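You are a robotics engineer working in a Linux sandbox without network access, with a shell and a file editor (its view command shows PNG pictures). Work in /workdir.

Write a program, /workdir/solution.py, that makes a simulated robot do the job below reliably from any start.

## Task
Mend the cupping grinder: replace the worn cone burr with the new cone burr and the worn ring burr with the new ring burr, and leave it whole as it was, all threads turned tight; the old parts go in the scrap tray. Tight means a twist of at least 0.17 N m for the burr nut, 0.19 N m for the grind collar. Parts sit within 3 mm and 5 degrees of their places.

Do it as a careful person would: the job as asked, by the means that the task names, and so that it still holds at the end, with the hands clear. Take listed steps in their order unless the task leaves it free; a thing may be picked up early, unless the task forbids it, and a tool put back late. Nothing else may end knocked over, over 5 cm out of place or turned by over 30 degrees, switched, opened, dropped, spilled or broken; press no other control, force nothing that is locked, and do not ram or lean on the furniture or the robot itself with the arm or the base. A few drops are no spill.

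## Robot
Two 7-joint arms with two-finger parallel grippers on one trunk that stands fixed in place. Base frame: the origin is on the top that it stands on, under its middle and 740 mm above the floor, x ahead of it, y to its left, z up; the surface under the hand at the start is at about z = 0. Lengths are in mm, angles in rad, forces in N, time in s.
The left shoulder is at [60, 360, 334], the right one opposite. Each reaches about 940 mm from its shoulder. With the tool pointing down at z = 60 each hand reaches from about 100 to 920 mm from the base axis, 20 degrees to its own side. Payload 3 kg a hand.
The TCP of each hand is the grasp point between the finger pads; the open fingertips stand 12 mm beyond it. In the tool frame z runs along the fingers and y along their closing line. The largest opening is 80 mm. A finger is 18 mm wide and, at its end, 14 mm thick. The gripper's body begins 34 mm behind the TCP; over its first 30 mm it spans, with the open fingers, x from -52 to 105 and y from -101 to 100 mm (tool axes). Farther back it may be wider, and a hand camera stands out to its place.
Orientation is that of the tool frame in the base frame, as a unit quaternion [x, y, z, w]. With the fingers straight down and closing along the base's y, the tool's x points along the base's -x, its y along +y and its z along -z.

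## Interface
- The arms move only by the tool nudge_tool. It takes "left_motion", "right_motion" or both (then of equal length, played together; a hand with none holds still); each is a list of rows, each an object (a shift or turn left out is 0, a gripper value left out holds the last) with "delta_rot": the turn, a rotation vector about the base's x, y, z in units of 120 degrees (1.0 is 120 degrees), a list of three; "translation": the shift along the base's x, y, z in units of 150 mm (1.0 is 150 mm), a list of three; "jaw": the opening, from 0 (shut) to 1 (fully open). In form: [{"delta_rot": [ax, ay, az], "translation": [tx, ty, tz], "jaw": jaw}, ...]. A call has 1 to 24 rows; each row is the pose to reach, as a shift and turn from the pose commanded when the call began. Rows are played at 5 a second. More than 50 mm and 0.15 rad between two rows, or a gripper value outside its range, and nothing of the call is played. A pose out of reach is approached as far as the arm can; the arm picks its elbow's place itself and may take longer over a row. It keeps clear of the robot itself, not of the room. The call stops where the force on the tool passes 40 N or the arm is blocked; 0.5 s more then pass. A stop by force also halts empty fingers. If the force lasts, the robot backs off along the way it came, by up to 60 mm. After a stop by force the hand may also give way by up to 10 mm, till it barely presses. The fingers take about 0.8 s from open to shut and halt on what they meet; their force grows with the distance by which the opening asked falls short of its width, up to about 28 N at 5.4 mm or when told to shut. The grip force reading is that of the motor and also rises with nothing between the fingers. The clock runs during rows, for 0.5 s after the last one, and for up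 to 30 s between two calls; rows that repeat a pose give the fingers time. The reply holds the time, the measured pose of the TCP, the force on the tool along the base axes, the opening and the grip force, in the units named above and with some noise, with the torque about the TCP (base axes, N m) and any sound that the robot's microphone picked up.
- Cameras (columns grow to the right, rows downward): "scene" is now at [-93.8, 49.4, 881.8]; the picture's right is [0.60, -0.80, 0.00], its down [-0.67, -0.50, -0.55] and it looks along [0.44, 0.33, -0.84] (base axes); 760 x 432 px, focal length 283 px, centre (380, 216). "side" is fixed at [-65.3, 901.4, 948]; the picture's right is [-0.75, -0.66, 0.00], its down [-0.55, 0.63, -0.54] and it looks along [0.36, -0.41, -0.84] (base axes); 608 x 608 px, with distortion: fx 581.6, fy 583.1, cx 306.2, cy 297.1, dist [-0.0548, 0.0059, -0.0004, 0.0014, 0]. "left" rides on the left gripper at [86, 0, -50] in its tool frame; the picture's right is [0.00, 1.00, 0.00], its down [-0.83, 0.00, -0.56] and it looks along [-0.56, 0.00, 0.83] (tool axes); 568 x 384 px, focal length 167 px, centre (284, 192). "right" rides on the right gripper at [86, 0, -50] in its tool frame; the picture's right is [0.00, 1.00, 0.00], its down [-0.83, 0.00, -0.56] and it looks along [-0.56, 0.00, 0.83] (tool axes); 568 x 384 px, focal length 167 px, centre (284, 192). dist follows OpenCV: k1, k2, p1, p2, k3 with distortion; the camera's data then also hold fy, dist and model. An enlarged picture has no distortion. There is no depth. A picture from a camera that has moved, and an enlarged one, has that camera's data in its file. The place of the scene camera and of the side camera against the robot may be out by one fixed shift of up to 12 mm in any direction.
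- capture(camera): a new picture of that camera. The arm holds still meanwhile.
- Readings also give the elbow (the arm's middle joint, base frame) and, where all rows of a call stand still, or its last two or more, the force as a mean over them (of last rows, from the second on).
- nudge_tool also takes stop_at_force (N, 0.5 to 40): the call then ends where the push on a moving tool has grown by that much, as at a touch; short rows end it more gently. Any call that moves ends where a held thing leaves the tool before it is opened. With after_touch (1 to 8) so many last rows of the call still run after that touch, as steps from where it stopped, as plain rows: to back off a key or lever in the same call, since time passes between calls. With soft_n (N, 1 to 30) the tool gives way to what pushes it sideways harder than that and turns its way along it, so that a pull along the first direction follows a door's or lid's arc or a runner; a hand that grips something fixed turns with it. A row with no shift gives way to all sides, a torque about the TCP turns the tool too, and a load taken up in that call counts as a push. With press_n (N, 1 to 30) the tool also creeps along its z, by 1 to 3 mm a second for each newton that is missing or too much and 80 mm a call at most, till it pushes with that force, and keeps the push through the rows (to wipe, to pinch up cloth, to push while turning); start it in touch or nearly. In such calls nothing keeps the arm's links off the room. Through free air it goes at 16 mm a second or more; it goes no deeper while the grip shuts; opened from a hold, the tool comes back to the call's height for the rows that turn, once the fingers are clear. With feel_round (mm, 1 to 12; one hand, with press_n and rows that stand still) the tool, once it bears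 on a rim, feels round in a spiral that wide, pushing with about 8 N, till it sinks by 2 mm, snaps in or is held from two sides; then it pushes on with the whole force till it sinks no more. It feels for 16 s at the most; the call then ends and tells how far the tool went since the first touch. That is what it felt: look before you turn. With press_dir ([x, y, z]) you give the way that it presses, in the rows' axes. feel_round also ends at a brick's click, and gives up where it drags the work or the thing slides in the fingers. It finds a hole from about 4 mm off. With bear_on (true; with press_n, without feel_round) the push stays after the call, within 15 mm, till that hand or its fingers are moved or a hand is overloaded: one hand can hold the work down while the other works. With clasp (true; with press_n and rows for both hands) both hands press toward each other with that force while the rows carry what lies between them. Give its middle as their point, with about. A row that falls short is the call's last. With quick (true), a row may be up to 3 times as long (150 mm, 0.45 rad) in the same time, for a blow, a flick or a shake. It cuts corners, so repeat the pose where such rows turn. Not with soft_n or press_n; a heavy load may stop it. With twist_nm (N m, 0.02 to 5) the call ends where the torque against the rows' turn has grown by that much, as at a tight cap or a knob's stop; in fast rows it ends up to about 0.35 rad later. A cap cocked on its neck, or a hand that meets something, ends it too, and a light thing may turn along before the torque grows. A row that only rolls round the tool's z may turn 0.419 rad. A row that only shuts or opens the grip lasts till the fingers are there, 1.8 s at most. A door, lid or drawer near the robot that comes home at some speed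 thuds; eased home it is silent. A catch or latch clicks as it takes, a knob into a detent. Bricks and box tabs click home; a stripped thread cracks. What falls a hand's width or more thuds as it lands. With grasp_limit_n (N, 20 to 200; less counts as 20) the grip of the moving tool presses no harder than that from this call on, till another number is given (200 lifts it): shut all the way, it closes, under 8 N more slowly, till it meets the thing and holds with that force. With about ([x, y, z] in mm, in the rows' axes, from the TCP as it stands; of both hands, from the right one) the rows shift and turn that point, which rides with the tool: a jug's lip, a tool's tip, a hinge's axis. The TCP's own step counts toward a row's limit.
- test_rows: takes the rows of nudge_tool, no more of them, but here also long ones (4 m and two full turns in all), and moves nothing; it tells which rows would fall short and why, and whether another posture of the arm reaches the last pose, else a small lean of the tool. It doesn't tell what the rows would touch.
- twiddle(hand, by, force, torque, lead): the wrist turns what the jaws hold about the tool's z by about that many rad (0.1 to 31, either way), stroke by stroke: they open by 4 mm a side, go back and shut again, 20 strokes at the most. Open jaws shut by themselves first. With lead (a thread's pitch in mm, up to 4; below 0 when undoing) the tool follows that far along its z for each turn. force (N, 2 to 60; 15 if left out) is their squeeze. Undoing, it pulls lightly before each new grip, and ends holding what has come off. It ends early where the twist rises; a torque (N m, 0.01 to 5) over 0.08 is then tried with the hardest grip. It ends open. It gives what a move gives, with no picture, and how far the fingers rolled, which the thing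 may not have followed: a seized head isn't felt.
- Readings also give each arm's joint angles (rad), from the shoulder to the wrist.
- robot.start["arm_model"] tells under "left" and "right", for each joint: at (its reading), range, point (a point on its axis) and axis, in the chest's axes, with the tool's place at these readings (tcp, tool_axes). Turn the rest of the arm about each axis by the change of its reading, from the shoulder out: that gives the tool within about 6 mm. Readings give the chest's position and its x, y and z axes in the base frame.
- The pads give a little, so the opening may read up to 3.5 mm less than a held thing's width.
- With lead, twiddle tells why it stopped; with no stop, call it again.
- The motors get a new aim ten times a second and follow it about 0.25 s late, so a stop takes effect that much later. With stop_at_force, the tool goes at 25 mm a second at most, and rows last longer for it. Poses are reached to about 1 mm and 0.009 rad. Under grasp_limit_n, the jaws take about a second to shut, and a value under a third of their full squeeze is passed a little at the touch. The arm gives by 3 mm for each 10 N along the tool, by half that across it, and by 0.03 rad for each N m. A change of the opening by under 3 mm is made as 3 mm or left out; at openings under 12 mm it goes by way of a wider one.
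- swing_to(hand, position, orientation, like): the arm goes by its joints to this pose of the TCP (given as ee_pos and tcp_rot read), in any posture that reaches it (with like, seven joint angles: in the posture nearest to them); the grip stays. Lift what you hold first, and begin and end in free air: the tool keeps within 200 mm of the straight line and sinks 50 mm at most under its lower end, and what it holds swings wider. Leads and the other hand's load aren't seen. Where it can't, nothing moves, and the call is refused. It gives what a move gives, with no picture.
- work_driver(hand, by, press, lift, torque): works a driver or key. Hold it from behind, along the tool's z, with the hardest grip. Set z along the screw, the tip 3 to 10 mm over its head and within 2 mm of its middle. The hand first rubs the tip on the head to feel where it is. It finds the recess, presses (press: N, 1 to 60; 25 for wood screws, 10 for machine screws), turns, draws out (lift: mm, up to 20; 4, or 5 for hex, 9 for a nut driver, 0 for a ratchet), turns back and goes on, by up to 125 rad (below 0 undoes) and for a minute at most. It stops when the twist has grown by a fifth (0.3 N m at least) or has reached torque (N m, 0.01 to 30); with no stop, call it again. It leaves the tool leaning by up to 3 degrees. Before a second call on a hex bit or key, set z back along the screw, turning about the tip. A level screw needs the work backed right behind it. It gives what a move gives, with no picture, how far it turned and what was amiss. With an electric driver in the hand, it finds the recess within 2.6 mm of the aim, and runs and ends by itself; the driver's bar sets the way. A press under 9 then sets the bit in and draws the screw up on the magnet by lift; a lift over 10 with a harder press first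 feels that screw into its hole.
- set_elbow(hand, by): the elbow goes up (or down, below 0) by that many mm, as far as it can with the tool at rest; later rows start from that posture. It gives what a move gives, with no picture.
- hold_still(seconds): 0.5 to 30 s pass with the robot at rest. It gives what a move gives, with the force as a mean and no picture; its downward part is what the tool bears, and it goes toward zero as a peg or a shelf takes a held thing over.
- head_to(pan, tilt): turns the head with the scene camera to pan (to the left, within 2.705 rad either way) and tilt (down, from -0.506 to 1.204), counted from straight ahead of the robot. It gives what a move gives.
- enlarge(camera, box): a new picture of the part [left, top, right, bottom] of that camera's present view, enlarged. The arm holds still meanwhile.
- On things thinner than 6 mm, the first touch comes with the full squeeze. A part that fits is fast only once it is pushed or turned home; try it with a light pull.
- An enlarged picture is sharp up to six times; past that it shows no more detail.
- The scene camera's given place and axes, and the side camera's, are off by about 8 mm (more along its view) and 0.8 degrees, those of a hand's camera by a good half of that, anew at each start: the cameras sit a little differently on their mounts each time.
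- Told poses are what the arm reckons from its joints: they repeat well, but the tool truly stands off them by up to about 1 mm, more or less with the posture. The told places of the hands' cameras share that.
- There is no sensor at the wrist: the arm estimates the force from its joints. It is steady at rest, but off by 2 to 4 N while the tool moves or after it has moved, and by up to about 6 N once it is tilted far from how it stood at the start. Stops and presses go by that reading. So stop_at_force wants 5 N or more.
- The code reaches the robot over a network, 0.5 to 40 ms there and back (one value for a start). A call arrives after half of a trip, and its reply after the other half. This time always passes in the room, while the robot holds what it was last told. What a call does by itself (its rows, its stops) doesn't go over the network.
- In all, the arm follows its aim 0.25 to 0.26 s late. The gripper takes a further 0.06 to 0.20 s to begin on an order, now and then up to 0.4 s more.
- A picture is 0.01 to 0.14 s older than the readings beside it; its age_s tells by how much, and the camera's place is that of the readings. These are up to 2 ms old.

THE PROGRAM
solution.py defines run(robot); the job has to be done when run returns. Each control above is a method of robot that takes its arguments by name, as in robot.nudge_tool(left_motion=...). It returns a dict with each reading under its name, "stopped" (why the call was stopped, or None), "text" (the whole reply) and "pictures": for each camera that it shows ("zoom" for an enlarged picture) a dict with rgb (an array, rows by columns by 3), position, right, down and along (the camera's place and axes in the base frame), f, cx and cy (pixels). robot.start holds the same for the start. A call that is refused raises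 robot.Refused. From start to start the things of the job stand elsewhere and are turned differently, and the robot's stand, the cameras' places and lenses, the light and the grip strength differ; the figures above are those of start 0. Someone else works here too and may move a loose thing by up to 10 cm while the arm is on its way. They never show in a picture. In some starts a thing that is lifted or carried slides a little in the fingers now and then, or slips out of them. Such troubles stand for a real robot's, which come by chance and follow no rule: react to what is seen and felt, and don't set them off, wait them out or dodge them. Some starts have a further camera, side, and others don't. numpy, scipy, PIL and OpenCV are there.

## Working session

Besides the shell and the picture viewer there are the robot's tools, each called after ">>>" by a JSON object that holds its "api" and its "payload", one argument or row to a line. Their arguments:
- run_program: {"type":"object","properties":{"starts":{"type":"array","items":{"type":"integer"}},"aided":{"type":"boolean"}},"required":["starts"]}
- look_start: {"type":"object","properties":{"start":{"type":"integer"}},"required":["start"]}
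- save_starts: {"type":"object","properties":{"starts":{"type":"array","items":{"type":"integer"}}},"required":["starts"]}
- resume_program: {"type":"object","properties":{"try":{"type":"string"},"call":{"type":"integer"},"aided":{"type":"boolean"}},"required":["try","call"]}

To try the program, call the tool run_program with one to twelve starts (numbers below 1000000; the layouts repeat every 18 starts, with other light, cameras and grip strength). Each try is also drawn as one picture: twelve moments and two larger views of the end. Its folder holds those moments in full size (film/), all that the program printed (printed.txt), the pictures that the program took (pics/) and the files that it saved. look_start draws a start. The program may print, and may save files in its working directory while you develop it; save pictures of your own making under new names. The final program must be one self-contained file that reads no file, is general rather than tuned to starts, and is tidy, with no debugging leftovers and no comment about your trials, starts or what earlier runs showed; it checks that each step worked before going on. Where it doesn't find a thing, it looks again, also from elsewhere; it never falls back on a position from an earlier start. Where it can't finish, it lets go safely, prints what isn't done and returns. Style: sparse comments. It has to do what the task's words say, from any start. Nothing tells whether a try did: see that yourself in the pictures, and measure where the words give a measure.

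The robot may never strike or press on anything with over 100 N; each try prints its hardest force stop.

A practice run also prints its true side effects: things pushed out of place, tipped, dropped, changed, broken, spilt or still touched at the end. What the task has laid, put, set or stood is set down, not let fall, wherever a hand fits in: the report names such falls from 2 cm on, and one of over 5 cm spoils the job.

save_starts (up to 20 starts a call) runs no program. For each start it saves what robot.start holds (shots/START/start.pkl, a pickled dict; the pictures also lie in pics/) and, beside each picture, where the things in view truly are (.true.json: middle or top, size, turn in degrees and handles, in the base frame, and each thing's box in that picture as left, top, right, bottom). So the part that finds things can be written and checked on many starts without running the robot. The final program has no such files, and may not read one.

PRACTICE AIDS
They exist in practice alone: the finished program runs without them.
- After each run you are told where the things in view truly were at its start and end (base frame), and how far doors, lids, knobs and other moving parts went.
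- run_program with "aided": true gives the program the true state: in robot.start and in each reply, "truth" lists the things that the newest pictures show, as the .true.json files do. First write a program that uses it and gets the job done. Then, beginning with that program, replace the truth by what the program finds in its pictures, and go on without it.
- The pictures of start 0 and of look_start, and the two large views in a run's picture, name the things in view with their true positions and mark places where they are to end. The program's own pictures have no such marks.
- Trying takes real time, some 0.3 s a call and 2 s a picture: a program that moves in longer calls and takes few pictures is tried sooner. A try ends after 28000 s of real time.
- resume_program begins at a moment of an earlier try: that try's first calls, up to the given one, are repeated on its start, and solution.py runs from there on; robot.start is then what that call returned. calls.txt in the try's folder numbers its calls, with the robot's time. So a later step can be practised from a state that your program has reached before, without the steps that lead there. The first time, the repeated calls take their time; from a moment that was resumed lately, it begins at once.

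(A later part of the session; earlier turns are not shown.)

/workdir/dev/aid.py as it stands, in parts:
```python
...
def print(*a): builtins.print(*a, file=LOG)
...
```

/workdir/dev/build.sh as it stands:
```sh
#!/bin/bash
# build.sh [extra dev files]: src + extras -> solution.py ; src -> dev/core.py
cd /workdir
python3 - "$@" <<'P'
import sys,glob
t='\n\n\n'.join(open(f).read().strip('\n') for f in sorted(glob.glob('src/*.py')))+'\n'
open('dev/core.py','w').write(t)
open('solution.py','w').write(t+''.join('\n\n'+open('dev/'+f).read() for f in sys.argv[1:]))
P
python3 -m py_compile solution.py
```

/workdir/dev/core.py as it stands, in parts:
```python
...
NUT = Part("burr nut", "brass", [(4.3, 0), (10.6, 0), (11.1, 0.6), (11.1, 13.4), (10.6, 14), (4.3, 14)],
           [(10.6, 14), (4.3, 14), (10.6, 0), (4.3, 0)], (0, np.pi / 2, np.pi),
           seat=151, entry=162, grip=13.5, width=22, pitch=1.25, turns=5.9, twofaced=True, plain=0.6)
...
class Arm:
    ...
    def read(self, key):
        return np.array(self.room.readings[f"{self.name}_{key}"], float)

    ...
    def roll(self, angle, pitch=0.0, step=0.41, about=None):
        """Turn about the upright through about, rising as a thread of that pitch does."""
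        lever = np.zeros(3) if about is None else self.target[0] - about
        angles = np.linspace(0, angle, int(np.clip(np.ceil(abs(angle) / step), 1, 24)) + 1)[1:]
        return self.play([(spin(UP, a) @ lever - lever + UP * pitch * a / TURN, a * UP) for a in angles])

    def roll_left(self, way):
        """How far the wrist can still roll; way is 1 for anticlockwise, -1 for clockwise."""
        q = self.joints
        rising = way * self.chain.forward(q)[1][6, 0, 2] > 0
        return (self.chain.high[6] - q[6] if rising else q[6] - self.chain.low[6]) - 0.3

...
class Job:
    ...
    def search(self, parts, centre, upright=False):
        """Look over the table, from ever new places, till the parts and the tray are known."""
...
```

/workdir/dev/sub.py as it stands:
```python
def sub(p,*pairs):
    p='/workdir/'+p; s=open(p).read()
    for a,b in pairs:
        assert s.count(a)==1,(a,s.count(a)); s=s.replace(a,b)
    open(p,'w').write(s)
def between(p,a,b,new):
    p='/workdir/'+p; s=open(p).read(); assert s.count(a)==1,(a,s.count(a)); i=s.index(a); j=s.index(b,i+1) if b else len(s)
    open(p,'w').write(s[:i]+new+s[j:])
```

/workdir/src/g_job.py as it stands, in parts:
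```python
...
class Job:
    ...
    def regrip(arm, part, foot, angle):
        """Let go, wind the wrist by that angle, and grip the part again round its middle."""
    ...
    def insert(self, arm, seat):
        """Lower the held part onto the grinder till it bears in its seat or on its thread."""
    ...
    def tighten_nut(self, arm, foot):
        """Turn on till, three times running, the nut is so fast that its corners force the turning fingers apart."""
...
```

```bash
cd /workdir; cat > dev/t_nut2.py <<'E'
import re,glob,sys,numpy as np
R=[]
for f in sorted(glob.glob('/workdir/runs/0[23]*_*/log.txt')):
    t=open(f).read()
    for j,s in enumerate(t.split('\ntighten_nut')[1:]):
        s=re.split(r'\n(?:install|recover)',s)[0]; cur=[]; k=0; prev=None
        for l in s.split('\n'):
            m=re.search(r'rz=(\S+).* F=\[(.*?)\] Tz=(\S+) o=(\S+) g=(\S+)',l)
            if not m: continue
            row=(float(m[3]),float(m[4]),float(m[5]))
            if m[1]=='-0.13':
                if not cur: cur=[prev or row]
                cur.append(row)
            elif cur:
                if len(cur)==9: R.append((f.split('/')[3],k,np.array(cur)))
                k+=1; cur=[]
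            prev=row
def feat(a):
    o=a[:,1]; T=a[1:,0]
    return (abs(np.diff(o))>0.15).sum(), np.ptp(o), abs(np.diff(T)).mean(), np.ptp(T), abs(np.diff(T,2)).mean()
if __name__=='__main__':
    np.set_printoptions(precision=2,suppress=True,linewidth=200)
    first=np.array([feat(a) for n,k,a in R if k==0]); late=np.array([feat(a) for n,k,a in R if k>=2])
    print(len(first),len(late))
    for i,nm in enumerate(('changes','ptp o','mean|dT|','ptp T','d2T')):
        print(nm,'first',np.percentile(first[:,i],[0,25,50,75,90,95,100]),'late',np.percentile(late[:,i],[0,1,5,10,25,50,100]))
    for n,k,a in R:
        F=feat(a)
        if k==0 and (F[0]>0 or F[2]>0.1) or k>=1 and (F[0]<3 or F[2]<0.08): print(n,k,'g',a[1,2],F[0],round(F[2],2),a[:,1],a[1:,0])
E
python3 dev/t_nut2.py
```

```text
56 177
changes first [0. 0. 0. 0. 0. 1. 1.] late [0. 0. 0. 0. 4. 4. 8.]
ptp o first [0.   0.   0.   0.   0.1  0.22 0.3 ] late [0.  0.  0.  0.  0.2 0.3 0.8]
mean|dT| first [0.02 0.06 0.07 0.09 0.11 0.13 0.16] late [0.04 0.04 0.06 0.06 0.09 0.13 0.26]
ptp T first [0.09 0.15 0.18 0.25 0.3  0.34 0.45] late [0.12 0.12 0.15 0.17 0.22 0.33 0.59]
d2T first [0.03 0.1  0.12 0.15 0.19 0.23 0.31] late [0.04 0.06 0.08 0.1  0.14 0.2  0.49]
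029_start82 1 g 29.0 0 0.07 [22. 22. 22. 22. 22. 22. 22. 22. 22.] [-0.04 -0.14 -0.1  -0.13 -0.2  -0.08 -0.04 -0.12]
029_start82 2 g 29.0 0 0.11 [22. 22. 22. 22. 22. 22. 22. 22. 22.] [-0.08 -0.07 -0.23 -0.03 -0.16 -0.05  0.03 -0.06]
029_start82 3 g 29.0 0 0.09 [22.4 22.4 22.4 22.4 22.4 22.4 22.4 22.4 22.4] [ 0.06  0.03 -0.2  -0.1  -0.1   0.03 -0.11 -0.13]
029_start82 4 g 29.0 0 0.09 [22. 22. 22. 22. 22. 22. 22. 22. 22.] [-0.03 -0.12  0.06 -0.15 -0.06 -0.11 -0.14 -0.14]
029_start82 5 g 29.0 0 0.11 [22. 22. 22. 22. 22. 22. 22. 22. 22.] [-0.13 -0.03 -0.03 -0.14 -0.02 -0.17  0.   -0.1 ]
029_start82 6 g 29.0 0 0.06 [22. 22. 22. 22. 22. 22. 22. 22. 22.] [-0.18 -0.06 -0.08 -0.03 -0.08 -0.14 -0.1  -0.03]
029_start82 7 g 29.0 0 0.04 [22. 22. 22. 22. 22. 22. 22. 22. 22.] [-0.1  -0.13 -0.07 -0.08 -0.06 -0.04 -0.06  0.04]
029_start82 8 g 29.0 0 0.05 [22.4 22.4 22.4 22.4 22.4 22.4 22.4 22.4 22.4] [-0.16 -0.07 -0.09 -0.08 -0.07 -0.12  0.02 -0.02]
029_start82 9 g 29.0 0 0.07 [22. 22. 22. 22. 22. 22. 22. 22. 22.] [-0.13 -0.17 -0.1  -0.05 -0.15  0.   -0.06 -0.03]
029_start82 10 g 29.0 0 0.06 [22. 22. 22. 22. 22. 22. 22. 22. 22.] [-0.04  0.   -0.11 -0.08  0.01  0.02 -0.06 -0.02]
029_start82 0 g 29.0 0 0.11 [21.7 21.7 21.7 21.7 21.7 21.7 21.7 21.7 21.7] [-0.09  0.07 -0.15 -0.05  0.03  0.04 -0.06  0.04]
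029_start82 1 g 29.0 0 0.12 [22. 22. 22. 22. 22. 22. 22. 22. 22.] [-0.02 -0.1   0.09 -0.08 -0.12  0.11  0.    0.01]
029_start82 2 g 29.0 0 0.05 [22.4 22.4 22.4 22.4 22.4 22.4 22.4 22.4 22.4] [-0.16 -0.11 -0.11 -0.13 -0.04 -0.06 -0.16 -0.1 ]
029_start82 3 g 29.0 0 0.12 [22. 22. 22. 22. 22. 22. 22. 22. 22.] [-0.09 -0.18 -0.09  0.08 -0.01 -0.1   0.08 -0.08]
029_start82 4 g 29.0 0 0.06 [22. 22. 22. 22. 22. 22. 22. 22. 22.] [ 0.04 -0.1  -0.06 -0.01 -0.05  0.04  0.01  0.01]
029_start82 5 g 29.0 0 0.07 [22. 22. 22. 22. 22. 22. 22. 22. 22.] [-0.08 -0.08 -0.24 -0.05 -0.1  -0.01  0.   -0.02]
029_start82 6 g 28.0 0 0.07 [22. 22. 22. 22. 22. 22. 22. 22. 22.] [-0.01 -0.03  0.04 -0.02  0.11 -0.02 -0.02 -0.07]
029_start82 7 g 29.0 0 0.13 [22. 22. 22. 22. 22. 22. 22. 22. 22.] [ 0.   -0.15  0.06 -0.01 -0.03 -0.12  0.05 -0.12]
029_start82 8 g 29.0 0 0.09 [22. 22. 22. 22. 22. 22. 22. 22. 22.] [-0.11  0.03 -0.11 -0.02 -0.07 -0.1  -0.01 -0.12]
029_start82 9 g 29.0 0 0.08 [22.4 22.4 22.4 22.4 22.4 22.4 22.4 22.4 22.4] [-0.11 -0.01 -0.11 -0.06 -0.07 -0.16  0.02  0.  ]
029_start82 10 g 29.0 0 0.07 [22.4 22.4 22.4 22.4 22.4 22.4 22.4 22.4 22.4] [-0.14 -0.1  -0.11  0.01 -0.11 -0.05 -0.02  0.07]
029_start82 0 g 29.0 0 0.13 [22. 22. 22. 22. 22. 22. 22. 22. 22.] [ 0.06 -0.16 -0.11 -0.18 -0.06 -0.09  0.09 -0.12]
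029_start82 1 g 29.0 0 0.03 [22. 22. 22. 22. 22. 22. 22. 22. 22.] [-0.07 -0.07  0.    0.   -0.04 -0.05  0.02  0.07]
029_start82 2 g 29.0 0 0.06 [22. 22. 22. 22. 22. 22. 22. 22. 22.] [-0.17 -0.05  0.01 -0.08 -0.1  -0.05 -0.06 -0.14]
029_start82 3 g 29.0 0 0.07 [22. 22. 22. 22. 22. 22. 22. 22. 22.] [-0.04 -0.04 -0.09 -0.04 -0.02 -0.09  0.02 -0.15]
029_start82 4 g 29.0 0 0.06 [22. 22. 22. 22. 22. 22. 22. 22. 22.] [-0.09 -0.09 -0.03  0.08 -0.1  -0.05 -0.05 -0.02]
029_start82 5 g 29.0 0 0.06 [21.7 21.7 21.7 21.7 21.7 21.7 21.7 21.7 21.7] [-0.11 -0.06 -0.05  0.   -0.08 -0.06  0.06 -0.01]
029_start82 6 g 29.0 0 0.05 [22. 22. 22. 22. 22. 22. 22. 22. 22.] [-0.1  -0.17 -0.1  -0.05  0.02 -0.06 -0.06 -0.03]
029_start82 7 g 29.0 0 0.06 [22. 22. 22. 22. 22. 22. 22. 22. 22.] [-0.05  0.   -0.13 -0.03 -0.05 -0.1  -0.06 -0.01]
029_start82 8 g 29.0 0 0.08 [22. 22. 22. 22. 22. 22. 22. 22. 22.] [ 0.09  0.04 -0.15 -0.08 -0.11 -0.07 -0.17 -0.12]
029_start82 9 g 29.0 0 0.08 [21.7 21.7 21.7 21.7 21.7 21.7 21.7 21.7 21.7] [-0.18 -0.13 -0.06 -0.05 -0.05 -0.19 -0.01 -0.09]
029_start82 10 g 28.0 0 0.1 [21.7 21.7 21.7 21.7 21.7 21.7 21.7 21.7 21.7] [ 0.01 -0.09 -0.18 -0.12  0.02 -0.13 -0.02 -0.1 ]
029_start82 0 g 29.0 1 0.07 [22.  22.  22.  22.  22.  22.  22.  21.7 21.7] [-0.13 -0.02 -0.04 -0.16  0.02 -0.03 -0.02  0.  ]
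029_start82 1 g 29.0 0 0.12 [22. 22. 22. 22. 22. 22. 22. 22. 22.] [ 0.07 -0.02 -0.24 -0.01  0.06  0.   -0.1  -0.03]
029_start82 2 g 29.0 0 0.05 [22. 22. 22. 22. 22. 22. 22. 22. 22.] [-0.1  -0.02 -0.04 -0.01 -0.05  0.02 -0.09 -0.06]
029_start82 3 g 29.0 0 0.09 [22. 22. 22. 22. 22. 22. 22. 22. 22.] [-0.18  0.05 -0.05 -0.03 -0.03 -0.19 -0.15 -0.04]
029_start82 4 g 29.0 0 0.04 [22. 22. 22. 22. 22. 22. 22. 22. 22.] [-0.07 -0.02 -0.01  0.02 -0.02  0.05 -0.03  0.  ]
029_start82 5 g 29.0 0 0.08 [22. 22. 22. 22. 22. 22. 22. 22. 22.] [ 0.05 -0.06 -0.14  0.01 -0.01 -0.05 -0.03 -0.16]
029_start82 6 g 29.0 0 0.07 [22. 22. 22. 22. 22. 22. 22. 22. 22.] [-0.02 -0.04 -0.08 -0.08 -0.11  0.02 -0.2  -0.17]
029_start82 7 g 28.0 0 0.06 [22.4 22.4 22.4 22.4 22.4 22.4 22.4 22.4 22.4] [ 0.06  0.06 -0.05 -0.01  0.04 -0.04 -0.09 -0.03]
029_start82 8 g 29.0 0 0.11 [22. 22. 22. 22. 22. 22. 22. 22. 22.] [-0.15  0.   -0.03 -0.15  0.02 -0.07 -0.12  0.01]
029_start82 9 g 29.0 0 0.04 [22. 22. 22. 22. 22. 22. 22. 22. 22.] [-0.01  0.01 -0.02  0.06  0.09  0.02 -0.04 -0.05]
029_start82 10 g 28.0 0 0.09 [22. 22. 22. 22. 22. 22. 22. 22. 22.] [-0.06  0.05 -0.08 -0.06  0.09 -0.06 -0.03 -0.01]
031_start100 0 g 27.0 0 0.11 [22. 22. 22. 22. 22. 22. 22. 22. 22.] [ 0.32 -0.04 -0.01 -0.04 -0.13  0.04  0.02 -0.04]
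031_start105 2 g 24.0 6 0.06 [22.1 21.9 22.3 22.3 22.1 21.9 22.3 22.3 22.1] [ 0.01  0.01 -0.05  0.    0.03  0.09 -0.05 -0.1 ]
031_start96 1 g 26.0 6 0.08 [21.9 22.2 22.5 22.5 21.9 22.2 22.5 22.5 21.9] [0.3  0.31 0.17 0.18 0.41 0.26 0.26 0.26]
031_start96 3 g 26.0 8 0.07 [22.2 21.9 22.2 22.5 22.2 21.9 22.2 22.5 22.2] [0.3  0.27 0.25 0.16 0.2  0.3  0.28 0.09]
031_start99 3 g 40.0 4 0.08 [21.8 22.1 22.1 22.  21.8 22.  22.1 22.  21.8] [ 0.15  0.08  0.01  0.    0.06 -0.02 -0.16 -0.05]
032_start126 0 g 26.0 0 0.13 [22. 22. 22. 22. 22. 22. 22. 22. 22.] [-0.01 -0.14  0.03 -0.32 -0.32 -0.15 -0.1  -0.03]
032_start128 0 g 30.0 0 0.13 [21.8 21.8 21.8 21.8 21.8 21.8 21.8 21.8 21.7] [-0.06 -0.1   0.05 -0.28 -0.15  0.06  0.06  0.03]
032_start135 0 g 26.0 1 0.11 [22.1 22.1 22.1 22.1 22.1 22.1 22.1 21.8 21.8] [-0.06  0.1  -0.01 -0.05  0.06  0.11 -0.17 -0.12]
032_start137 0 g 33.0 0 0.13 [22.4 22.4 22.4 22.4 22.4 22.4 22.4 22.4 22.4] [ 0.25 -0.06 -0.09  0.04  0.08 -0.08 -0.01  0.15]
032_start141 1 g 39.0 7 0.07 [22.  22.2 22.  21.8 22.  22.2 22.1 21.8 22. ] [0.13 0.24 0.27 0.27 0.23 0.15 0.29 0.35]
032_start144 1 g 31.0 0 0.17 [22.1 22.1 22.1 22.1 22.1 22.1 22.1 22.1 22.1] [ 0.09  0.21 -0.05  0.15 -0.12  0.17  0.15  0.1 ]
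033_start145 0 g 25.0 1 0.07 [22.1 22.1 22.1 22.1 22.1 22.1 22.1 22.1 21.8] [-0.07 -0.1  -0.1   0.05 -0.05  0.01 -0.03  0.05]
033_start147 0 g 24.0 1 0.09 [22.3 22.3 22.3 22.1 22.1 22.1 22.1 22.1 22.1] [ 0.1   0.12  0.13 -0.11  0.01 -0.04 -0.16 -0.11]
033_start148 3 g 28.0 6 0.05 [22.1 22.4 22.1 21.8 22.1 22.1 22.1 21.8 22.1] [0.09 0.15 0.24 0.22 0.25 0.16 0.19 0.15]
033_start152 0 g 28.0 0 0.11 [21.8 21.8 21.8 21.8 21.8 21.8 21.8 21.8 21.8] [-0.21 -0.32 -0.16 -0.19 -0.07 -0.28 -0.15 -0.12]
033_start154 3 g 33.0 3 0.06 [22.2 22.2 22.2 21.8 22.2 22.2 22.2 21.8 21.8] [0.15 0.16 0.26 0.32 0.3  0.22 0.18 0.29]
034_start161 0 g 27.0 0 0.16 [22. 22. 22. 22. 22. 22. 22. 22. 22.] [ 0.12 -0.01  0.19  0.08  0.29 -0.01  0.09  0.19]
034_start165 0 g 42.0 0 0.11 [21.9 21.9 21.9 21.9 21.9 21.9 21.9 21.9 21.9] [-0.05  0.11  0.04  0.1   0.25  0.15 -0.07 -0.08]
034_start165 7 g 42.0 5 0.05 [22.1 21.9 21.6 21.6 21.9 21.9 21.6 21.6 21.9] [-0.07 -0.04 -0.02 -0.06  0.    0.04  0.14  0.23]
034_start170 2 g 29.0 7 0.07 [22.1 22.4 22.1 21.8 22.1 22.4 22.4 21.8 22.1] [0.18 0.09 0.15 0.22 0.1  0.04 0.09 0.15]
034_start171 1 g 37.0 4 0.07 [22.1 22.  21.7 21.7 22.1 22.1 21.7 21.7 22. ] [0.23 0.06 0.25 0.19 0.19 0.15 0.19 0.17]
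034_start172 3 g 28.0 8 0.07 [21.8 22.  22.4 22.  21.8 22.  22.2 22.  21.8] [ 0.15  0.16  0.09  0.11  0.13 -0.02  0.01  0.17]
```

```bash
cd /workdir; python3 - <<'E'
import sys; sys.path.insert(0,'dev')
from sub import sub,between
between('src/g_job.py','    def tighten_nut','    def tighten_collar','''    def tighten_nut(self, arm, foot):
        """Turn on till, three times, the nut is so fast that its corners force the turning fingers apart."""
        proofs = 0
        for _ in range(12):
            openings = [arm.opening]
            for _ in range(8):
                arm.roll(-0.13)
                openings.append(arm.opening)
            if min(np.ptp(openings[:5]), np.ptp(openings[4:])) > 0.15:
                proofs += 1
            else:
                arm.roll(-2.5, NUT.pitch, 0.13)
            if proofs == 3:
                break
            self.regrip(arm, NUT, foot, arm.roll_left(1))
        return proofs > 0

''')
from t_nut2 import R
import numpy as np
ok=lambda a: min(np.ptp(a[:5,1]),np.ptp(a[4:,1]))>0.15
free=[a for n,k,a in R if k==0 and n!='034_start165' or n=='029_start82']
tight=[a for n,k,a in R if k>=2 and n!='029_start82']
print('free',len(free),sum(map(ok,free)),'tight',len(tight),sum(map(ok,tight)))
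E
dev/build.sh aid.py
```

```text
free 91 0 tight 141 141
```

>>> {"api": "run_program", "payload": {
  "starts": [165,173,174,176,177,178,179,180,181,182,183,184],
  "aided": true
}}

```text
start 165: the program ran to its end; ended at 710 s after 490 calls; force stops 0; side effects: none; picture: runs/035_start165/film.png
truly, at the start (base frame, mm): new cone burr middle [124.0, 158.0, 11.0], turned -179.0 degrees; new ring burr middle [264.0, 195.0, 11.0], turned -73.0 degrees; bean hopper middle [306.0, 50.0, 196.0], turned -90.0 degrees; hopper lid middle [306.0, 50.0, 245.0], turned -90.0 degrees; grind collar middle [306.0, 50.0, 144.0], turned -90.0 degrees; scrap tray top [292.0, -187.0, 4.0], turned -109.0 degrees; grinder leaflet middle [484.0, 136.0, 133.0], turned -85.0 degrees
truly, at the end (base frame, mm): new cone burr middle [306.0, 50.0, 140.0], turned 15.0 degrees; new ring burr middle [307.0, 50.0, 140.0], turned -89.0 degrees; bean hopper middle [306.0, 50.0, 196.0], turned -89.0 degrees; hopper lid middle [306.0, 50.0, 245.0], turned -120.0 degrees; grind collar middle [306.0, 50.0, 144.0], turned -13.0 degrees; worn cone burr middle [304.0, -160.0, 15.0], turned -165.0 degrees; worn ring burr middle [280.0, -203.0, 15.0], turned 90.0 degrees; scrap tray top [292.0, -187.0, 4.0], turned -109.0 degrees
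FINISHED 483 calls, real 1128

start 173: the program ran to its end; ended at 795 s after 536 calls; force stops 0; side effects: none; picture: runs/035_start173/film.png
truly, at the start (base frame, mm): new cone burr middle [313.0, 520.0, 11.0], turned 172.0 degrees; new ring burr middle [97.0, 481.0, 11.0], turned -171.0 degrees; bean hopper middle [356.0, 200.0, 196.0], turned -90.0 degrees; hopper lid middle [356.0, 200.0, 245.0], turned -90.0 degrees; grind collar middle [356.0, 200.0, 144.0], turned -90.0 degrees; scrap tray top [414.0, -77.0, 4.0], turned -92.0 degrees
truly, at the end (base frame, mm): new cone burr middle [356.0, 200.0, 140.0], turned -24.0 degrees; new ring burr middle [356.0, 200.0, 140.0], turned -90.0 degrees; bean hopper middle [356.0, 200.0, 196.0], turned -107.0 degrees; hopper lid middle [356.0, 201.0, 245.0], turned -150.0 degrees; grind collar middle [356.0, 200.0, 144.0], turned -56.0 degrees; worn cone burr middle [412.0, -106.0, 15.0], turned 165.0 degrees; worn ring burr middle [422.0, -55.0, 15.0], turned -60.0 degrees; scrap tray top [414.0, -77.0, 4.0], turned -92.0 degrees
FINISHED 535 calls, real 1283

start 174: the program ran to its end; ended at 801 s after 565 calls; force stops 0; side effects: none; picture: runs/035_start174/film.png
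truly, at the start (base frame, mm): new cone burr middle [414.0, 215.0, 11.0], turned -90.0 degrees; new ring burr middle [186.0, 196.0, 11.0], turned -91.0 degrees; bean hopper middle [356.0, 0.0, 196.0], turned -90.0 degrees; hopper lid middle [356.0, 0.0, 245.0], turned -90.0 degrees; grind collar middle [356.0, 0.0, 144.0], turned -90.0 degrees; scrap tray top [284.0, -248.0, 4.0], turned -128.0 degrees
truly, at the end (base frame, mm): new cone burr middle [356.0, 0.0, 140.0], turned -106.0 degrees; new ring burr middle [356.0, -1.0, 140.0], turned -88.0 degrees; bean hopper middle [356.0, 0.0, 196.0], turned -91.0 degrees; hopper lid middle [355.0, 1.0, 245.0], turned -150.0 degrees; grind collar middle [356.0, 0.0, 144.0], turned 138.0 degrees; worn cone burr middle [256.0, -263.0, 15.0], turned -105.0 degrees; worn ring burr middle [294.0, -234.0, 15.0], turned -180.0 degrees; scrap tray top [284.0, -248.0, 4.0], turned -128.0 degrees
FINISHED 564 calls, real 1245 #459 stopped in row 2 (right hand): it sank and bears again, or is held from two sides; the com; #464 stopped in row 2 (right hand): it sank and bears again, or is held from two sides; the com; #482 stopped in row 2 (right hand): it sank and bears again, or is held from two sides; the com

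start 176: the program ran to its end; ended at 737 s after 486 calls; force stops 0; side effects: none; picture: runs/035_start176/film.png
truly, at the start (base frame, mm): new cone burr middle [319.0, 269.0, 11.0], turned -146.0 degrees; new ring burr middle [256.0, 200.0, 11.0], turned 100.0 degrees; bean hopper middle [356.0, 50.0, 196.0], turned -90.0 degrees; hopper lid middle [356.0, 50.0, 245.0], turned -90.0 degrees; grind collar middle [356.0, 50.0, 144.0], turned -90.0 degrees; scrap tray top [356.0, -227.0, 4.0], turned -53.0 degrees; grinder leaflet middle [584.0, -42.0, 133.0], turned -93.0 degrees
truly, at the end (base frame, mm): new cone burr middle [356.0, 50.0, 140.0], turned 63.0 degrees; new ring burr middle [357.0, 50.0, 140.0], turned -90.0 degrees; bean hopper middle [356.0, 49.0, 196.0], turned 164.0 degrees; hopper lid middle [357.0, 50.0, 245.0], turned 0.0 degrees; grind collar middle [356.0, 50.0, 144.0], turned 89.0 degrees; worn cone burr middle [374.0, -251.0, 15.0], turned -150.0 degrees; worn ring burr middle [342.0, -213.0, 15.0], turned 165.0 degrees; scrap tray top [356.0, -227.0, 4.0], turned -53.0 degrees
FINISHED 480 calls, real 1178 #255 stopped in row 2 (left hand): it sank and bears again, or is held from two sides; the comm

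start 177: the program ran to its end; ended at 756 s after 509 calls; force stops 0; side effects: none; picture: runs/035_start177/film.png
truly, at the start (base frame, mm): new cone burr middle [238.0, 260.0, 11.0], turned 115.0 degrees; new ring burr middle [215.0, 436.0, 11.0], turned 36.0 degrees; bean hopper middle [356.0, 100.0, 196.0], turned -90.0 degrees; hopper lid middle [356.0, 100.0, 245.0], turned -90.0 degrees; grind collar middle [356.0, 100.0, 144.0], turned -90.0 degrees; scrap tray top [288.0, -198.0, 4.0], turned -98.0 degrees; grinder leaflet middle [587.0, -20.0, 133.0], turned -94.0 degrees
truly, at the end (base frame, mm): new cone burr middle [356.0, 101.0, 140.0], turned 40.0 degrees; new ring burr middle [357.0, 100.0, 140.0], turned 90.0 degrees; bean hopper middle [356.0, 100.0, 196.0], turned -106.0 degrees; hopper lid middle [357.0, 100.0, 245.0], turned -180.0 degrees; grind collar middle [356.0, 100.0, 144.0], turned -12.0 degrees; worn cone burr middle [284.0, -227.0, 15.0], turned 135.0 degrees; worn ring burr middle [280.0, -172.0, 15.0], turned -120.0 degrees; scrap tray top [288.0, -198.0, 4.0], turned -98.0 degrees
FINISHED 506 calls, real 1186

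start 178: the program ran to its end; ended at 882 s after 561 calls; force stops 0; side effects: none; picture: runs/035_start178/film.png
truly, at the start (base frame, mm): new cone burr middle [49.0, 661.0, 11.0], turned -1.0 degrees; new ring burr middle [374.0, 550.0, 11.0], turned -20.0 degrees; bean hopper middle [306.0, 350.0, 196.0], turned -90.0 degrees; hopper lid middle [306.0, 350.0, 245.0], turned -90.0 degrees; grind collar middle [306.0, 350.0, 144.0], turned -90.0 degrees; scrap tray top [249.0, 144.0, 4.0], turned -101.0 degrees
truly, at the end (base frame, mm): new cone burr middle [305.0, 350.0, 140.0], turned 164.0 degrees; new ring burr middle [306.0, 351.0, 140.0], turned 88.0 degrees; bean hopper middle [306.0, 350.0, 196.0], turned -89.0 degrees; hopper lid middle [306.0, 351.0, 245.0], turned -92.0 degrees; grind collar middle [306.0, 350.0, 144.0], turned -35.0 degrees; worn cone burr middle [243.0, 115.0, 15.0], turned 15.0 degrees; worn ring burr middle [254.0, 162.0, 15.0], turned -90.0 degrees; scrap tray top [249.0, 144.0, 4.0], turned -101.0 degrees
FINISHED 561 calls, real 1391 #459 stopped in row 2 (right hand): it sank and bears again, or is held from two sides; the com

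start 179: the program ran to its end; ended at 729 s after 504 calls; force stops 1, the hardest at 40 N; side effects: none; picture: runs/035_start179/film.png
truly, at the start (base frame, mm): new cone burr middle [96.0, 157.0, 11.0], turned 14.0 degrees; new ring burr middle [252.0, 314.0, 11.0], turned -56.0 degrees; bean hopper middle [306.0, 150.0, 196.0], turned -90.0 degrees; hopper lid middle [306.0, 150.0, 245.0], turned -90.0 degrees; grind collar middle [306.0, 150.0, 144.0], turned -90.0 degrees; scrap tray top [247.0, -154.0, 4.0], turned -111.0 degrees; grinder leaflet middle [534.0, 78.0, 133.0], turned -106.0 degrees
truly, at the end (base frame, mm): new cone burr middle [306.0, 150.0, 140.0], turned -92.0 degrees; new ring burr middle [306.0, 150.0, 140.0], turned -90.0 degrees; bean hopper middle [306.0, 150.0, 196.0], turned -44.0 degrees; hopper lid middle [306.0, 151.0, 245.0], turned -165.0 degrees; grind collar middle [306.0, 150.0, 144.0], turned 7.0 degrees; worn cone burr middle [258.0, -125.0, 15.0], turned -105.0 degrees; worn ring burr middle [238.0, -173.0, 15.0], turned 90.0 degrees; scrap tray top [247.0, -154.0, 4.0], turned -111.0 degrees
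FINISHED 499 calls, real 1163 #457 stopped in row 2 (right hand): the force on the tool passed its limit at 40 N (the reading

start 180: the program ran to its end; ended at 786 s after 521 calls; force stops 0; side effects: none; picture: runs/035_start180/film.png
truly, at the start (base frame, mm): new cone burr middle [181.0, 697.0, 11.0], turned -49.0 degrees; new ring burr middle [368.0, 564.0, 11.0], turned 19.0 degrees; bean hopper middle [356.0, 400.0, 196.0], turned -90.0 degrees; hopper lid middle [356.0, 400.0, 245.0], turned -90.0 degrees; grind collar middle [356.0, 400.0, 144.0], turned -90.0 degrees; scrap tray top [320.0, 207.0, 4.0], turned -73.0 degrees; grinder leaflet middle [616.0, 431.0, 133.0], turned -98.0 degrees
truly, at the end (base frame, mm): new cone burr middle [356.0, 401.0, 140.0], turned -65.0 degrees; new ring burr middle [356.0, 400.0, 140.0], turned 90.0 degrees; bean hopper middle [356.0, 401.0, 196.0], turned -166.0 degrees; hopper lid middle [356.0, 401.0, 245.0], turned -45.0 degrees; grind collar middle [356.0, 400.0, 144.0], turned -153.0 degrees; worn cone burr middle [328.0, 178.0, 15.0], turned 135.0 degrees; worn ring burr middle [307.0, 225.0, 15.0], turned 90.0 degrees; scrap tray top [320.0, 207.0, 4.0], turned -73.0 degrees
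FINISHED 516 calls, real 1281 #309 stopped in row 2 (left hand): it sank and bears again, or is held from two sides; the comm

start 181: the program ran to its end; ended at 727 s after 484 calls; force stops 0; side effects: none; picture: runs/035_start181/film.png
truly, at the start (base frame, mm): new cone burr middle [297.0, 242.0, 11.0], turned 117.0 degrees; new ring burr middle [221.0, 179.0, 11.0], turned -25.0 degrees; bean hopper middle [306.0, 50.0, 196.0], turned -90.0 degrees; hopper lid middle [306.0, 50.0, 245.0], turned -90.0 degrees; grind collar middle [306.0, 50.0, 144.0], turned -90.0 degrees; scrap tray top [237.0, -217.0, 4.0], turned -59.0 degrees; grinder leaflet middle [522.0, 153.0, 133.0], turned -100.0 degrees
truly, at the end (base frame, mm): new cone burr middle [306.0, 50.0, 140.0], turned 42.0 degrees; new ring burr middle [306.0, 50.0, 140.0], turned -89.0 degrees; bean hopper middle [307.0, 50.0, 196.0], turned -90.0 degrees; hopper lid middle [306.0, 51.0, 245.0], turned -94.0 degrees; grind collar middle [306.0, 50.0, 144.0], turned 166.0 degrees; worn cone burr middle [253.0, -241.0, 15.0], turned -60.0 degrees; worn ring burr middle [233.0, -198.0, 15.0], turned 150.0 degrees; scrap tray top [237.0, -217.0, 4.0], turned -59.0 degrees
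FINISHED 482 calls, real 1124

start 182: the program ran to its end; ended at 772 s after 514 calls; force stops 0; side effects: none; picture: runs/035_start182/film.png
truly, at the start (base frame, mm): new cone burr middle [221.0, 166.0, 11.0], turned 61.0 degrees; new ring burr middle [195.0, 332.0, 11.0], turned 26.0 degrees; bean hopper middle [306.0, 50.0, 196.0], turned -90.0 degrees; hopper lid middle [306.0, 50.0, 245.0], turned -90.0 degrees; grind collar middle [306.0, 50.0, 144.0], turned -90.0 degrees; scrap tray top [295.0, -187.0, 4.0], turned -93.0 degrees
truly, at the end (base frame, mm): new cone burr middle [306.0, 50.0, 140.0], turned 21.0 degrees; new ring burr middle [307.0, 50.0, 140.0], turned -91.0 degrees; bean hopper middle [306.0, 49.0, 196.0], turned -14.0 degrees; hopper lid middle [306.0, 50.0, 245.0], turned -74.0 degrees; grind collar middle [306.0, 50.0, 144.0], turned 7.0 degrees; worn cone burr middle [293.0, -216.0, 15.0], turned 165.0 degrees; worn ring burr middle [292.0, -167.0, 15.0], turned -105.0 degrees; scrap tray top [295.0, -187.0, 4.0], turned -93.0 degrees
FINISHED 514 calls, real 1201

start 183: the program ran to its end; ended at 737 s after 481 calls; force stops 0; side effects: none; picture: runs/035_start183/film.png
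truly, at the start (base frame, mm): new cone burr middle [124.0, 158.0, 11.0], turned -179.0 degrees; new ring burr middle [264.0, 195.0, 11.0], turned -73.0 degrees; bean hopper middle [306.0, 50.0, 196.0], turned -90.0 degrees; hopper lid middle [306.0, 50.0, 245.0], turned -90.0 degrees; grind collar middle [306.0, 50.0, 144.0], turned -90.0 degrees; scrap tray top [292.0, -187.0, 4.0], turned -109.0 degrees; grinder leaflet middle [484.0, 136.0, 133.0], turned -85.0 degrees
truly, at the end (base frame, mm): new cone burr middle [306.0, 50.0, 140.0], turned 30.0 degrees; new ring burr middle [306.0, 50.0, 140.0], turned 91.0 degrees; bean hopper middle [306.0, 49.0, 196.0], turned -91.0 degrees; hopper lid middle [306.0, 50.0, 245.0], turned -105.0 degrees; grind collar middle [306.0, 50.0, 144.0], turned -19.0 degrees; worn cone burr middle [303.0, -159.0, 15.0], turned 180.0 degrees; worn ring burr middle [280.0, -205.0, 15.0], turned 90.0 degrees; scrap tray top [292.0, -187.0, 4.0], turned -109.0 degrees
FINISHED 479 calls, real 1204

start 184: the program ran to its end; ended at 711 s after 477 calls; force stops 0; side effects: none; picture: runs/035_start184/film.png
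truly, at the start (base frame, mm): new cone burr middle [454.0, 126.0, 11.0], turned -130.0 degrees; new ring burr middle [311.0, 246.0, 11.0], turned 123.0 degrees; bean hopper middle [356.0, 100.0, 196.0], turned -90.0 degrees; hopper lid middle [356.0, 100.0, 245.0], turned -90.0 degrees; grind collar middle [356.0, 100.0, 144.0], turned -90.0 degrees; scrap tray top [342.0, -199.0, 4.0], turned -114.0 degrees
truly, at the end (base frame, mm): new cone burr middle [356.0, 100.0, 140.0], turned -133.0 degrees; new ring burr middle [356.0, 101.0, 140.0], turned 90.0 degrees; bean hopper middle [356.0, 100.0, 196.0], turned -105.0 degrees; hopper lid middle [356.0, 100.0, 245.0], turned 161.0 degrees; grind collar middle [356.0, 100.0, 144.0], turned 128.0 degrees; worn cone burr middle [331.0, -226.0, 15.0], turned 120.0 degrees; worn ring burr middle [352.0, -180.0, 15.0], turned -120.0 degrees; scrap tray top [342.0, -199.0, 4.0], turned -114.0 degrees
FINISHED 477 calls, real 1124
```

```bash
cd /workdir; grep -B9 -A9 "#459 t" runs/035_start174/log.txt | cut -c1-330;  grep -B6 -A1 "#482 t" runs/035_start174/log.txt | cut -c1-330; grep "MOUNT\|^calibrate" runs/035_start174/log.txt; grep -c . runs/035_start174/log.txt; grep "^[a-z]" runs/035_start174/log.txt | cut -c1-60 | tr '\n' ';' | cut -c1-2500; echo; echo; grep -B8 -A10 "#457 t" runs/035_start179/log.txt | cut -c1-200
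```

```text
  #451 t=625 r n2 d=[0.0 0.0 0.0] rz=0.00 jaw=0 p=[187.0 198.2 24.7] yaw=1.57 tilt=0.00 F=[0.7 1.4 3.3] Tz=0.06 o=43.0 g=32 m=0.94  
  #452 t=626 r n5 d=[0.0 0.0 50.0] rz=0.00 p=[186.7 197.8 74.8] yaw=1.57 tilt=0.00 F=[1.1 2.3 -0.4] Tz=0.04 o=43.0 g=32 m=0.91  
  V453 held new ring burr s=0.82 moved=[0.4 -0.1 -0.6] tilt=0.2 (was 0.0) err=[-1.2 -0.8 -0.7] [186.0 196.0 61.0] yaw=-91 tilt=0 lug=-92
insert ['right', ''] #453 real=951 cpu=82
  #454 t=628 r swing e=[0.3 -0.7 0.1] dq=0.00 q=[1.16 0.25 0.19 2.13 -0.07 0.77 -0.18] p=[186.7 196.8 195.0] yaw=1.57 tilt=0.00 F=[1.9 2.1 -0.6] Tz=-0.03 o=43.0 g=32 m=0.91  
  #455 t=630 r swing e=[0.5 -0.4 0.3] dq=0.08 q=[0.85 -0.06 0.03 2.48 -0.00 0.73 -0.71] p=[357.2 0.8 214.4] yaw=1.60 tilt=0.00 F=[1.0 1.7 -0.5] Tz=0.06 o=43.0 g=32 m=0.56  
  V456 held new ring burr s=0.82 moved=[0.0 0.3 0.1] tilt=0.2 (was 0.1) err=[-0.2 -0.9 -0.2] [356.0 0.0 201.0] yaw=-90 tilt=0 lug=-90
  #457 t=631 r n1 d=[0.0 -0.1 -19.9] rz=-0.00 p=[356.3 1.4 194.1] yaw=1.60 tilt=0.00 F=[2.0 1.3 -0.1] Tz=0.06 o=42.9 g=32 m=0.54  
  #458 t=635 r n22 d=[0.0 0.0 -44.0] rz=0.00 stop_=7 p=[356.5 1.4 158.8] yaw=1.60 tilt=0.00 F=[1.4 1.0 2.9] Tz=0.09 o=42.8 g=31 m=0.53 TOUCH 
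  #459 t=643 r n2 d=[0.0 0.0 0.0] rz=0.00 press=8 feel_=3 p=[356.3 0.5 159.0] yaw=1.57 tilt=0.01 F=[1.5 1.7 2.5] Tz=-0.02 o=42.8 g=31 m=0.52 STOP stopped in row 2 (right hand): it sank and bears again, or is held from two sides; the commanded pose is now the measure the right tool went since the first touch: [-0.6, -0.8, -0.1]
  #460 t=644 r n5 d=[0.0 0.0 50.2] rz=0.00 p=[356.3 0.6 209.1] yaw=1.57 tilt=0.01 F=[0.8 2.1 -1.9] Tz=-0.05 o=42.8 g=32 m=0.55  
  V461 held new ring burr s=0.83 moved=[0.5 0.0 5.2] tilt=0.7 (was 0.5) err=[-0.7 -0.4 -0.8] [356.0 -1.0 190.0] yaw=-90 tilt=1 lug=-92
  #462 t=646 r n2 d=[0.3 1.2 -9.9] rz=0.13 p=[356.3 1.4 199.0] yaw=1.70 tilt=0.00 F=[0.2 1.6 1.7] Tz=-0.04 o=42.8 g=31 m=0.55  
  #463 t=650 r n22 d=[0.0 0.0 -44.0] rz=0.00 stop_=7 p=[356.7 2.1 165.2] yaw=1.70 tilt=0.00 F=[1.0 1.9 3.9] Tz=0.13 o=42.8 g=32 m=0.54 TOUCH 
  #464 t=657 r n2 d=[0.0 0.0 0.0] rz=0.00 press=8 feel_=3 p=[356.4 1.2 158.5] yaw=1.62 tilt=0.01 F=[0.9 0.8 2.5] Tz=-0.05 o=42.8 g=32 m=0.53 STOP stopped in row 2 (right hand): it sank and bears again, or is held from two sides; the commanded pose is now the measure the right tool went since the first touch: [-0.2, -1.0, -6.7]
  #465 t=658 r n2 d=[0.0 0.0 0.0] rz=0.00 jaw=52 p=[356.4 1.1 158.4] yaw=1.62 tilt=0.01 F=[0.3 0.9 1.9] Tz=-0.01 o=51.8 g=0 m=0.53  
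  #466 t=660 r n4 d=[-0.0 0.3 50.0] rz=0.00 p=[356.5 1.1 208.5] yaw=1.62 tilt=0.00 F=[0.1 1.4 0.1] Tz=-0.06 o=51.8 g=0 m=0.56  
  V467 new ring burr n=1 half=18 s=0.59/0.4 got=[356.8 -0.4 140.4] tilt=0 truth=[356.0 -1.0 140.0] yaw=-88 tilt=0 err=[0.8 0.6 0.4]
  V467 lugs 92 truth=92.0
  #476 t=671 r swing e=[0.0 -0.0 -0.1] dq=0.03 q=[1.12 0.21 0.06 2.15 -0.01 0.78 -0.12] p=[274.8 161.1 202.5] yaw=1.31 tilt=0.00 F=[0.8 1.0 -1.6] Tz=-0.11 o=58.6 g=32 m=0.89  
  #477 t=673 r swing e=[-0.2 -0.5 0.0] dq=0.09 q=[0.96 -0.08 -0.08 2.48 -0.00 0.75 0.36] p=[356.6 -0.1 223.1] yaw=0.52 tilt=0.01 F=[1.4 1.1 0.3] Tz=0.01 o=58.6 g=32 m=0.56  
  V478 held grind collar s=0.65 moved=[0.0 0.9 -0.1] tilt=0.1 (was 0.1) err=[-1.5 0.1 -0.7] [355.0 0.0 210.0] yaw=-73 tilt=0 lug=45
  #479 t=676 r n10 d=[0.0 0.0 0.0] rz=3.71 p=[356.4 0.4 223.3] yaw=-2.06 tilt=0.00 F=[3.1 1.0 0.0] Tz=-0.05 o=58.6 g=32 m=0.33  
  #480 t=677 r n1 d=[-0.0 0.4 -20.1] rz=-0.00 p=[356.8 0.5 202.6] yaw=-2.05 tilt=0.00 F=[2.2 1.9 1.0] Tz=-0.02 o=58.6 g=32 m=0.31  
  #481 t=681 r n24 d=[0.0 0.0 -50.0] rz=0.00 stop_=7 p=[356.9 0.5 172.1] yaw=-2.05 tilt=0.00 F=[-0.8 2.7 2.7] Tz=-0.06 o=58.6 g=32 m=0.30 TOUCH 
  #482 t=685 r n2 d=[0.0 0.0 0.0] rz=0.00 press=8 feel_=3 p=[356.2 -0.9 162.5] yaw=-2.04 tilt=0.01 F=[1.2 0.5 2.7] Tz=-0.01 o=58.6 g=32 m=0.28 STOP stopped in row 2 (right hand): it sank and bears again, or is held from two sides; the commanded pose is now the measure the right tool went since the first touch: [-0.8, -1.4, -9.4]
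screw_on ['right', 'grind collar', '[356.7 0.6 123.0]'] #482 real=1051 cpu=86
calibrate ['right', 'hopper lid'] #8 real=16 cpu=1
  MOUNT [-1.93 -3.85 1.67 0.10 0.07 0.14] at=[356.65 0.47 241.00] miss=[0.4 0.3 0.1 0.3]
  MOUNT [-1.90 -3.90 1.68 0.02 0.08 0.20] at=[356.65 0.57 241.00] miss=[0.4 0.3 0.1 0.3 0.2]
  MOUNT [-2.05 -3.70 1.71 0.10 0.14 0.24] at=[356.71 0.59 241.00] miss=[0.4 0.3 0.1 0.4 0.2 0.2]
calibrate ['left', 'hopper lid'] #21 real=43 cpu=3
  MOUNT [-1.55 0.53 -4.53 0.07 -0.33 -0.17] at=[355.22 0.12 241.00] miss=[0.4 0.5 0.1 0.1]
  MOUNT [-1.54 0.52 -4.53 0.04 -0.34 -0.17] at=[355.25 0.14 241.00] miss=[0.4 0.5 0.1 0.2 0.1]
  MOUNT [-1.01 0.94 -4.46 0.22 -0.54 -0.31] at=[355.18 0.29 241.00] miss=[0.4 0.6 0.2 0.2 0.2 0.6]
670
calibrate ['right', 'hopper lid'] #8 real=16 cpu=1;calibrate ['left', 'hopper lid'] #21 real=43 cpu=3;search ['', '[355.2 0.3 0.0]'] #39 real=91 cpu=6;confirm ['new cone burr', ''] #43 real=103 cpu=9;confirm ['new ring burr', ''] #45 real=108 cpu=9;confirm ['new cone burr', ''] #128 real=261 cpu=37;remove ['hopper lid'] #130 real=265 cpu=37;take ['hopper lid', ''] #130 real=265 cpu=37;lay_aside ['right', ''] #138 real=276 cpu=38;set_down ['right', '[175.2 60.3 0.0]'] #141 real=284 cpu=39;remove ['bean hopper'] #147 real=296 cpu=39;take ['bean hopper', ''] #147 real=296 cpu=39;lay_aside ['right', ''] #156 real=313 cpu=41;set_down ['right', '[315.2 280.3 0.0]'] #159 real=324 cpu=42;remove ['grind collar'] #165 real=337 cpu=42;take ['grind collar', ''] #165 real=337 cpu=42;unscrew ['right', 'grind collar', '[356.4 0.6 123.0]'] #172 ;lay_aside ['right', ''] #197 real=432 cpu=43;set_down ['right', '[275.2 160.3 0.0]'] #200 real=442 cpu=45;scrap ['worn ring burr'] #206 real=454 cpu=45;take ['worn ring burr', ''] #206 real=460 cpu=50;set_down ['right',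 '[294.8 -233.7 4.0]'] #223 real=516 cpu=5;remove ['burr nut'] #230 real=527 cpu=59;take ['burr nut', ''] #230 real=527 cpu=59;unscrew ['right', 'burr nut', '[357.9 0.3 151.0]'] #239 real;lay_aside ['right', ''] #292 real=657 cpu=60;set_down ['right', '[375.2 -139.7 0.0]'] #295 real=666 cpu=6;scrap ['worn cone burr'] #301 real=674 cpu=61;take ['worn cone burr', ''] #301 real=682 cpu=69;set_down ['left', '[256.0 -262.2 4.0]'] #318 real=728 cpu=76;install ['new cone burr'] #325 real=739 cpu=76;take ['new cone burr', ''] #325 real=739 cpu=76;insert ['left', ''] #334 real=750 cpu=78;install ['burr nut'] #342 real=769 cpu=78;take ['burr nut', ''] #342 real=769 cpu=78;insert ['left', ''] #351 real=782 cpu=80;screw_on ['left', 'burr nut', '[355.2 0.3 151.0]'] #357 real;tighten_nut ['left', '[355.2 0.3 151.0]'] #392 real=866 cpu=;install ['new ring burr'] #440 real=928 cpu=80;take ['new ring burr', ''] #440 real=928 cpu=80;insert ['right', ''] #453 real=951 cpu=82;install ['grind collar'] #467 real=1002 cpu=84;take ['grind collar', ''] #467 real=1002 cpu=84;insert ['right', ''] #475 real=1017 cpu=85;screw_on ['right', 'grind collar', '[356.7 0.6 123.0]'] #482;tighten_collar ['right', '[356.7 0.6 123.0]'] #502 real=1103;install ['bean hopper'] #527 real=1156 cpu=87;take ['bean hopper', ''] #527 real=1156 cpu=87;insert ['right', ''] #535 real=1174 cpu=88;install ['hopper lid'] #543 real=1194 cpu=89;take ['hopper lid', ''] #54


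  #449 t=659 r n5 d=[0.0 0.0 -0.2] rz=-0.50 p=[305.0 150.9 156.2] yaw=2.54 tilt=0.00 F=[-1.0 -0.1 0.5] Tz=-0.09 o=58.3 g=44 m=0.88  
  #450 t=661 r n2 d=[0.0 0.0 0.0] rz=0.00 jaw=72 p=[305.0 150.9 156.2] yaw=2.54 tilt=0.00 F=[-1.3 0.3 0.5] Tz=-0.13 o=72.1 g=0 m=0.88  
  #451 t=662 r n1 d=[0.0 0.0 0.2] rz=-0.00 p=[305.0 150.9 156.2] yaw=2.54 tilt=0.00 F=[-1.3 0.3 0.5] Tz=-0.14 o=72.1 g=0 m=0.88  
  #452 t=663 r n2 d=[0.0 0.0 0.0] rz=0.00 jaw=0 p=[305.0 150.9 156.2] yaw=2.54 tilt=0.00 F=[-1.2 0.1 0.6] Tz=-0.12 o=58.3 g=44 m=0.88  
  #453 t=665 r n5 d=[0.0 0.0 -0.2] rz=-0.50 p=[305.3 151.2 155.9] yaw=2.04 tilt=0.00 F=[-1.7 0.5 -0.4] Tz=0.26 o=58.3 g=44 m=0.88  
  #454 t=666 r n2 d=[0.0 0.0 0.0] rz=0.00 jaw=72 p=[305.2 151.2 155.8] yaw=2.03 tilt=0.00 F=[-1.9 0.3 -0.2] Tz=-0.04 o=72.1 g=0 m=0.88  
  #455 t=667 r n1 d=[0.0 0.0 0.2] rz=-0.00 p=[305.3 151.2 155.9] yaw=2.03 tilt=0.00 F=[-1.8 0.3 -0.3] Tz=-0.04 o=72.1 g=0 m=0.88  
  #456 t=668 r n2 d=[0.0 0.0 0.0] rz=0.00 jaw=0 p=[305.3 151.1 155.8] yaw=2.03 tilt=0.00 F=[-1.9 0.4 -0.1] Tz=-0.03 o=58.3 g=44 m=0.88  
  #457 t=669 r n2 d=[0.0 0.0 -0.0] rz=-0.15 p=[305.0 152.1 156.1] yaw=1.94 tilt=0.00 F=[-1.2 1.0 0.3] Tz=0.03 o=58.6 g=43 m=0.88 STOP stopped in row 2 (right hand): the force on the tool passed its li
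  #458 t=670 r n2 d=[0.0 0.0 0.0] rz=0.00 jaw=72 p=[305.0 152.1 156.0] yaw=1.94 tilt=0.00 F=[-1.5 0.9 0.2] Tz=-0.05 o=71.6 g=0 m=0.88  
  #459 t=672 r n2 d=[0.0 0.0 0.0] rz=0.00 jaw=80 p=[305.0 152.1 155.9] yaw=1.94 tilt=0.00 F=[-1.5 0.9 0.3] Tz=-0.05 o=79.7 g=0 m=0.88  
  #460 t=673 r n4 d=[-0.0 0.0 50.0] rz=0.00 p=[305.1 151.6 205.7] yaw=1.94 tilt=0.00 F=[-1.3 0.8 -0.6] Tz=-0.22 o=79.7 g=0 m=0.90  
  V461 grind collar n=1 half=18 s=0.54/0.4 got=[305.8 150.0 144.6] tilt=1 truth=[306.0 150.0 144.0] yaw=7 tilt=0 err=[-0.2 0.0 0.6]
install ['bean hopper'] #461 real=1073 cpu=67
take ['bean hopper', ''] #461 real=1073 cpu=67
  #462 t=676 r swing e=[-0.0 0.3 0.4] dq=0.00 q=[0.59 -0.42 -0.22 2.50 -0.10 1.06 -1.40] p=[447.0 -217.5 330.4] yaw=1.84 tilt=0.00 F=[-1.9 0.2 0.2] Tz=-0.02 o=79.7 g=0 m=0.54  
  #463 t=678 r swing e=[0.2 -0.1 -0.5] dq=0.06 q=[0.61 0.02 -0.25 2.69 0.02 0.43 -1.49] p=[447.2 -217.9 126.5] yaw=1.83 tilt=0.00 F=[-1.3 0.1 0.1] Tz=-0.25 o=79.7 g=0 m=0.35  
  V464 bean hopper n=35 half=18 s=0.56/0.42 got=[405.2 -229.0 41.8] tilt=0 truth=[406.0 -229.0 42.0] yaw=1 tilt=0 err=[-0.8 -0.0 -0.2]
  #465 t=680 r n2 d=[0.0 0.0 0.0] rz=0.00 jaw=30 p=[447.3 -217.7 126.7] yaw=1.83 tilt=0.00 F=[-1.4 0.3 0.3] Tz=-0.35 o=29.7 g=0 m=0.35  
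```

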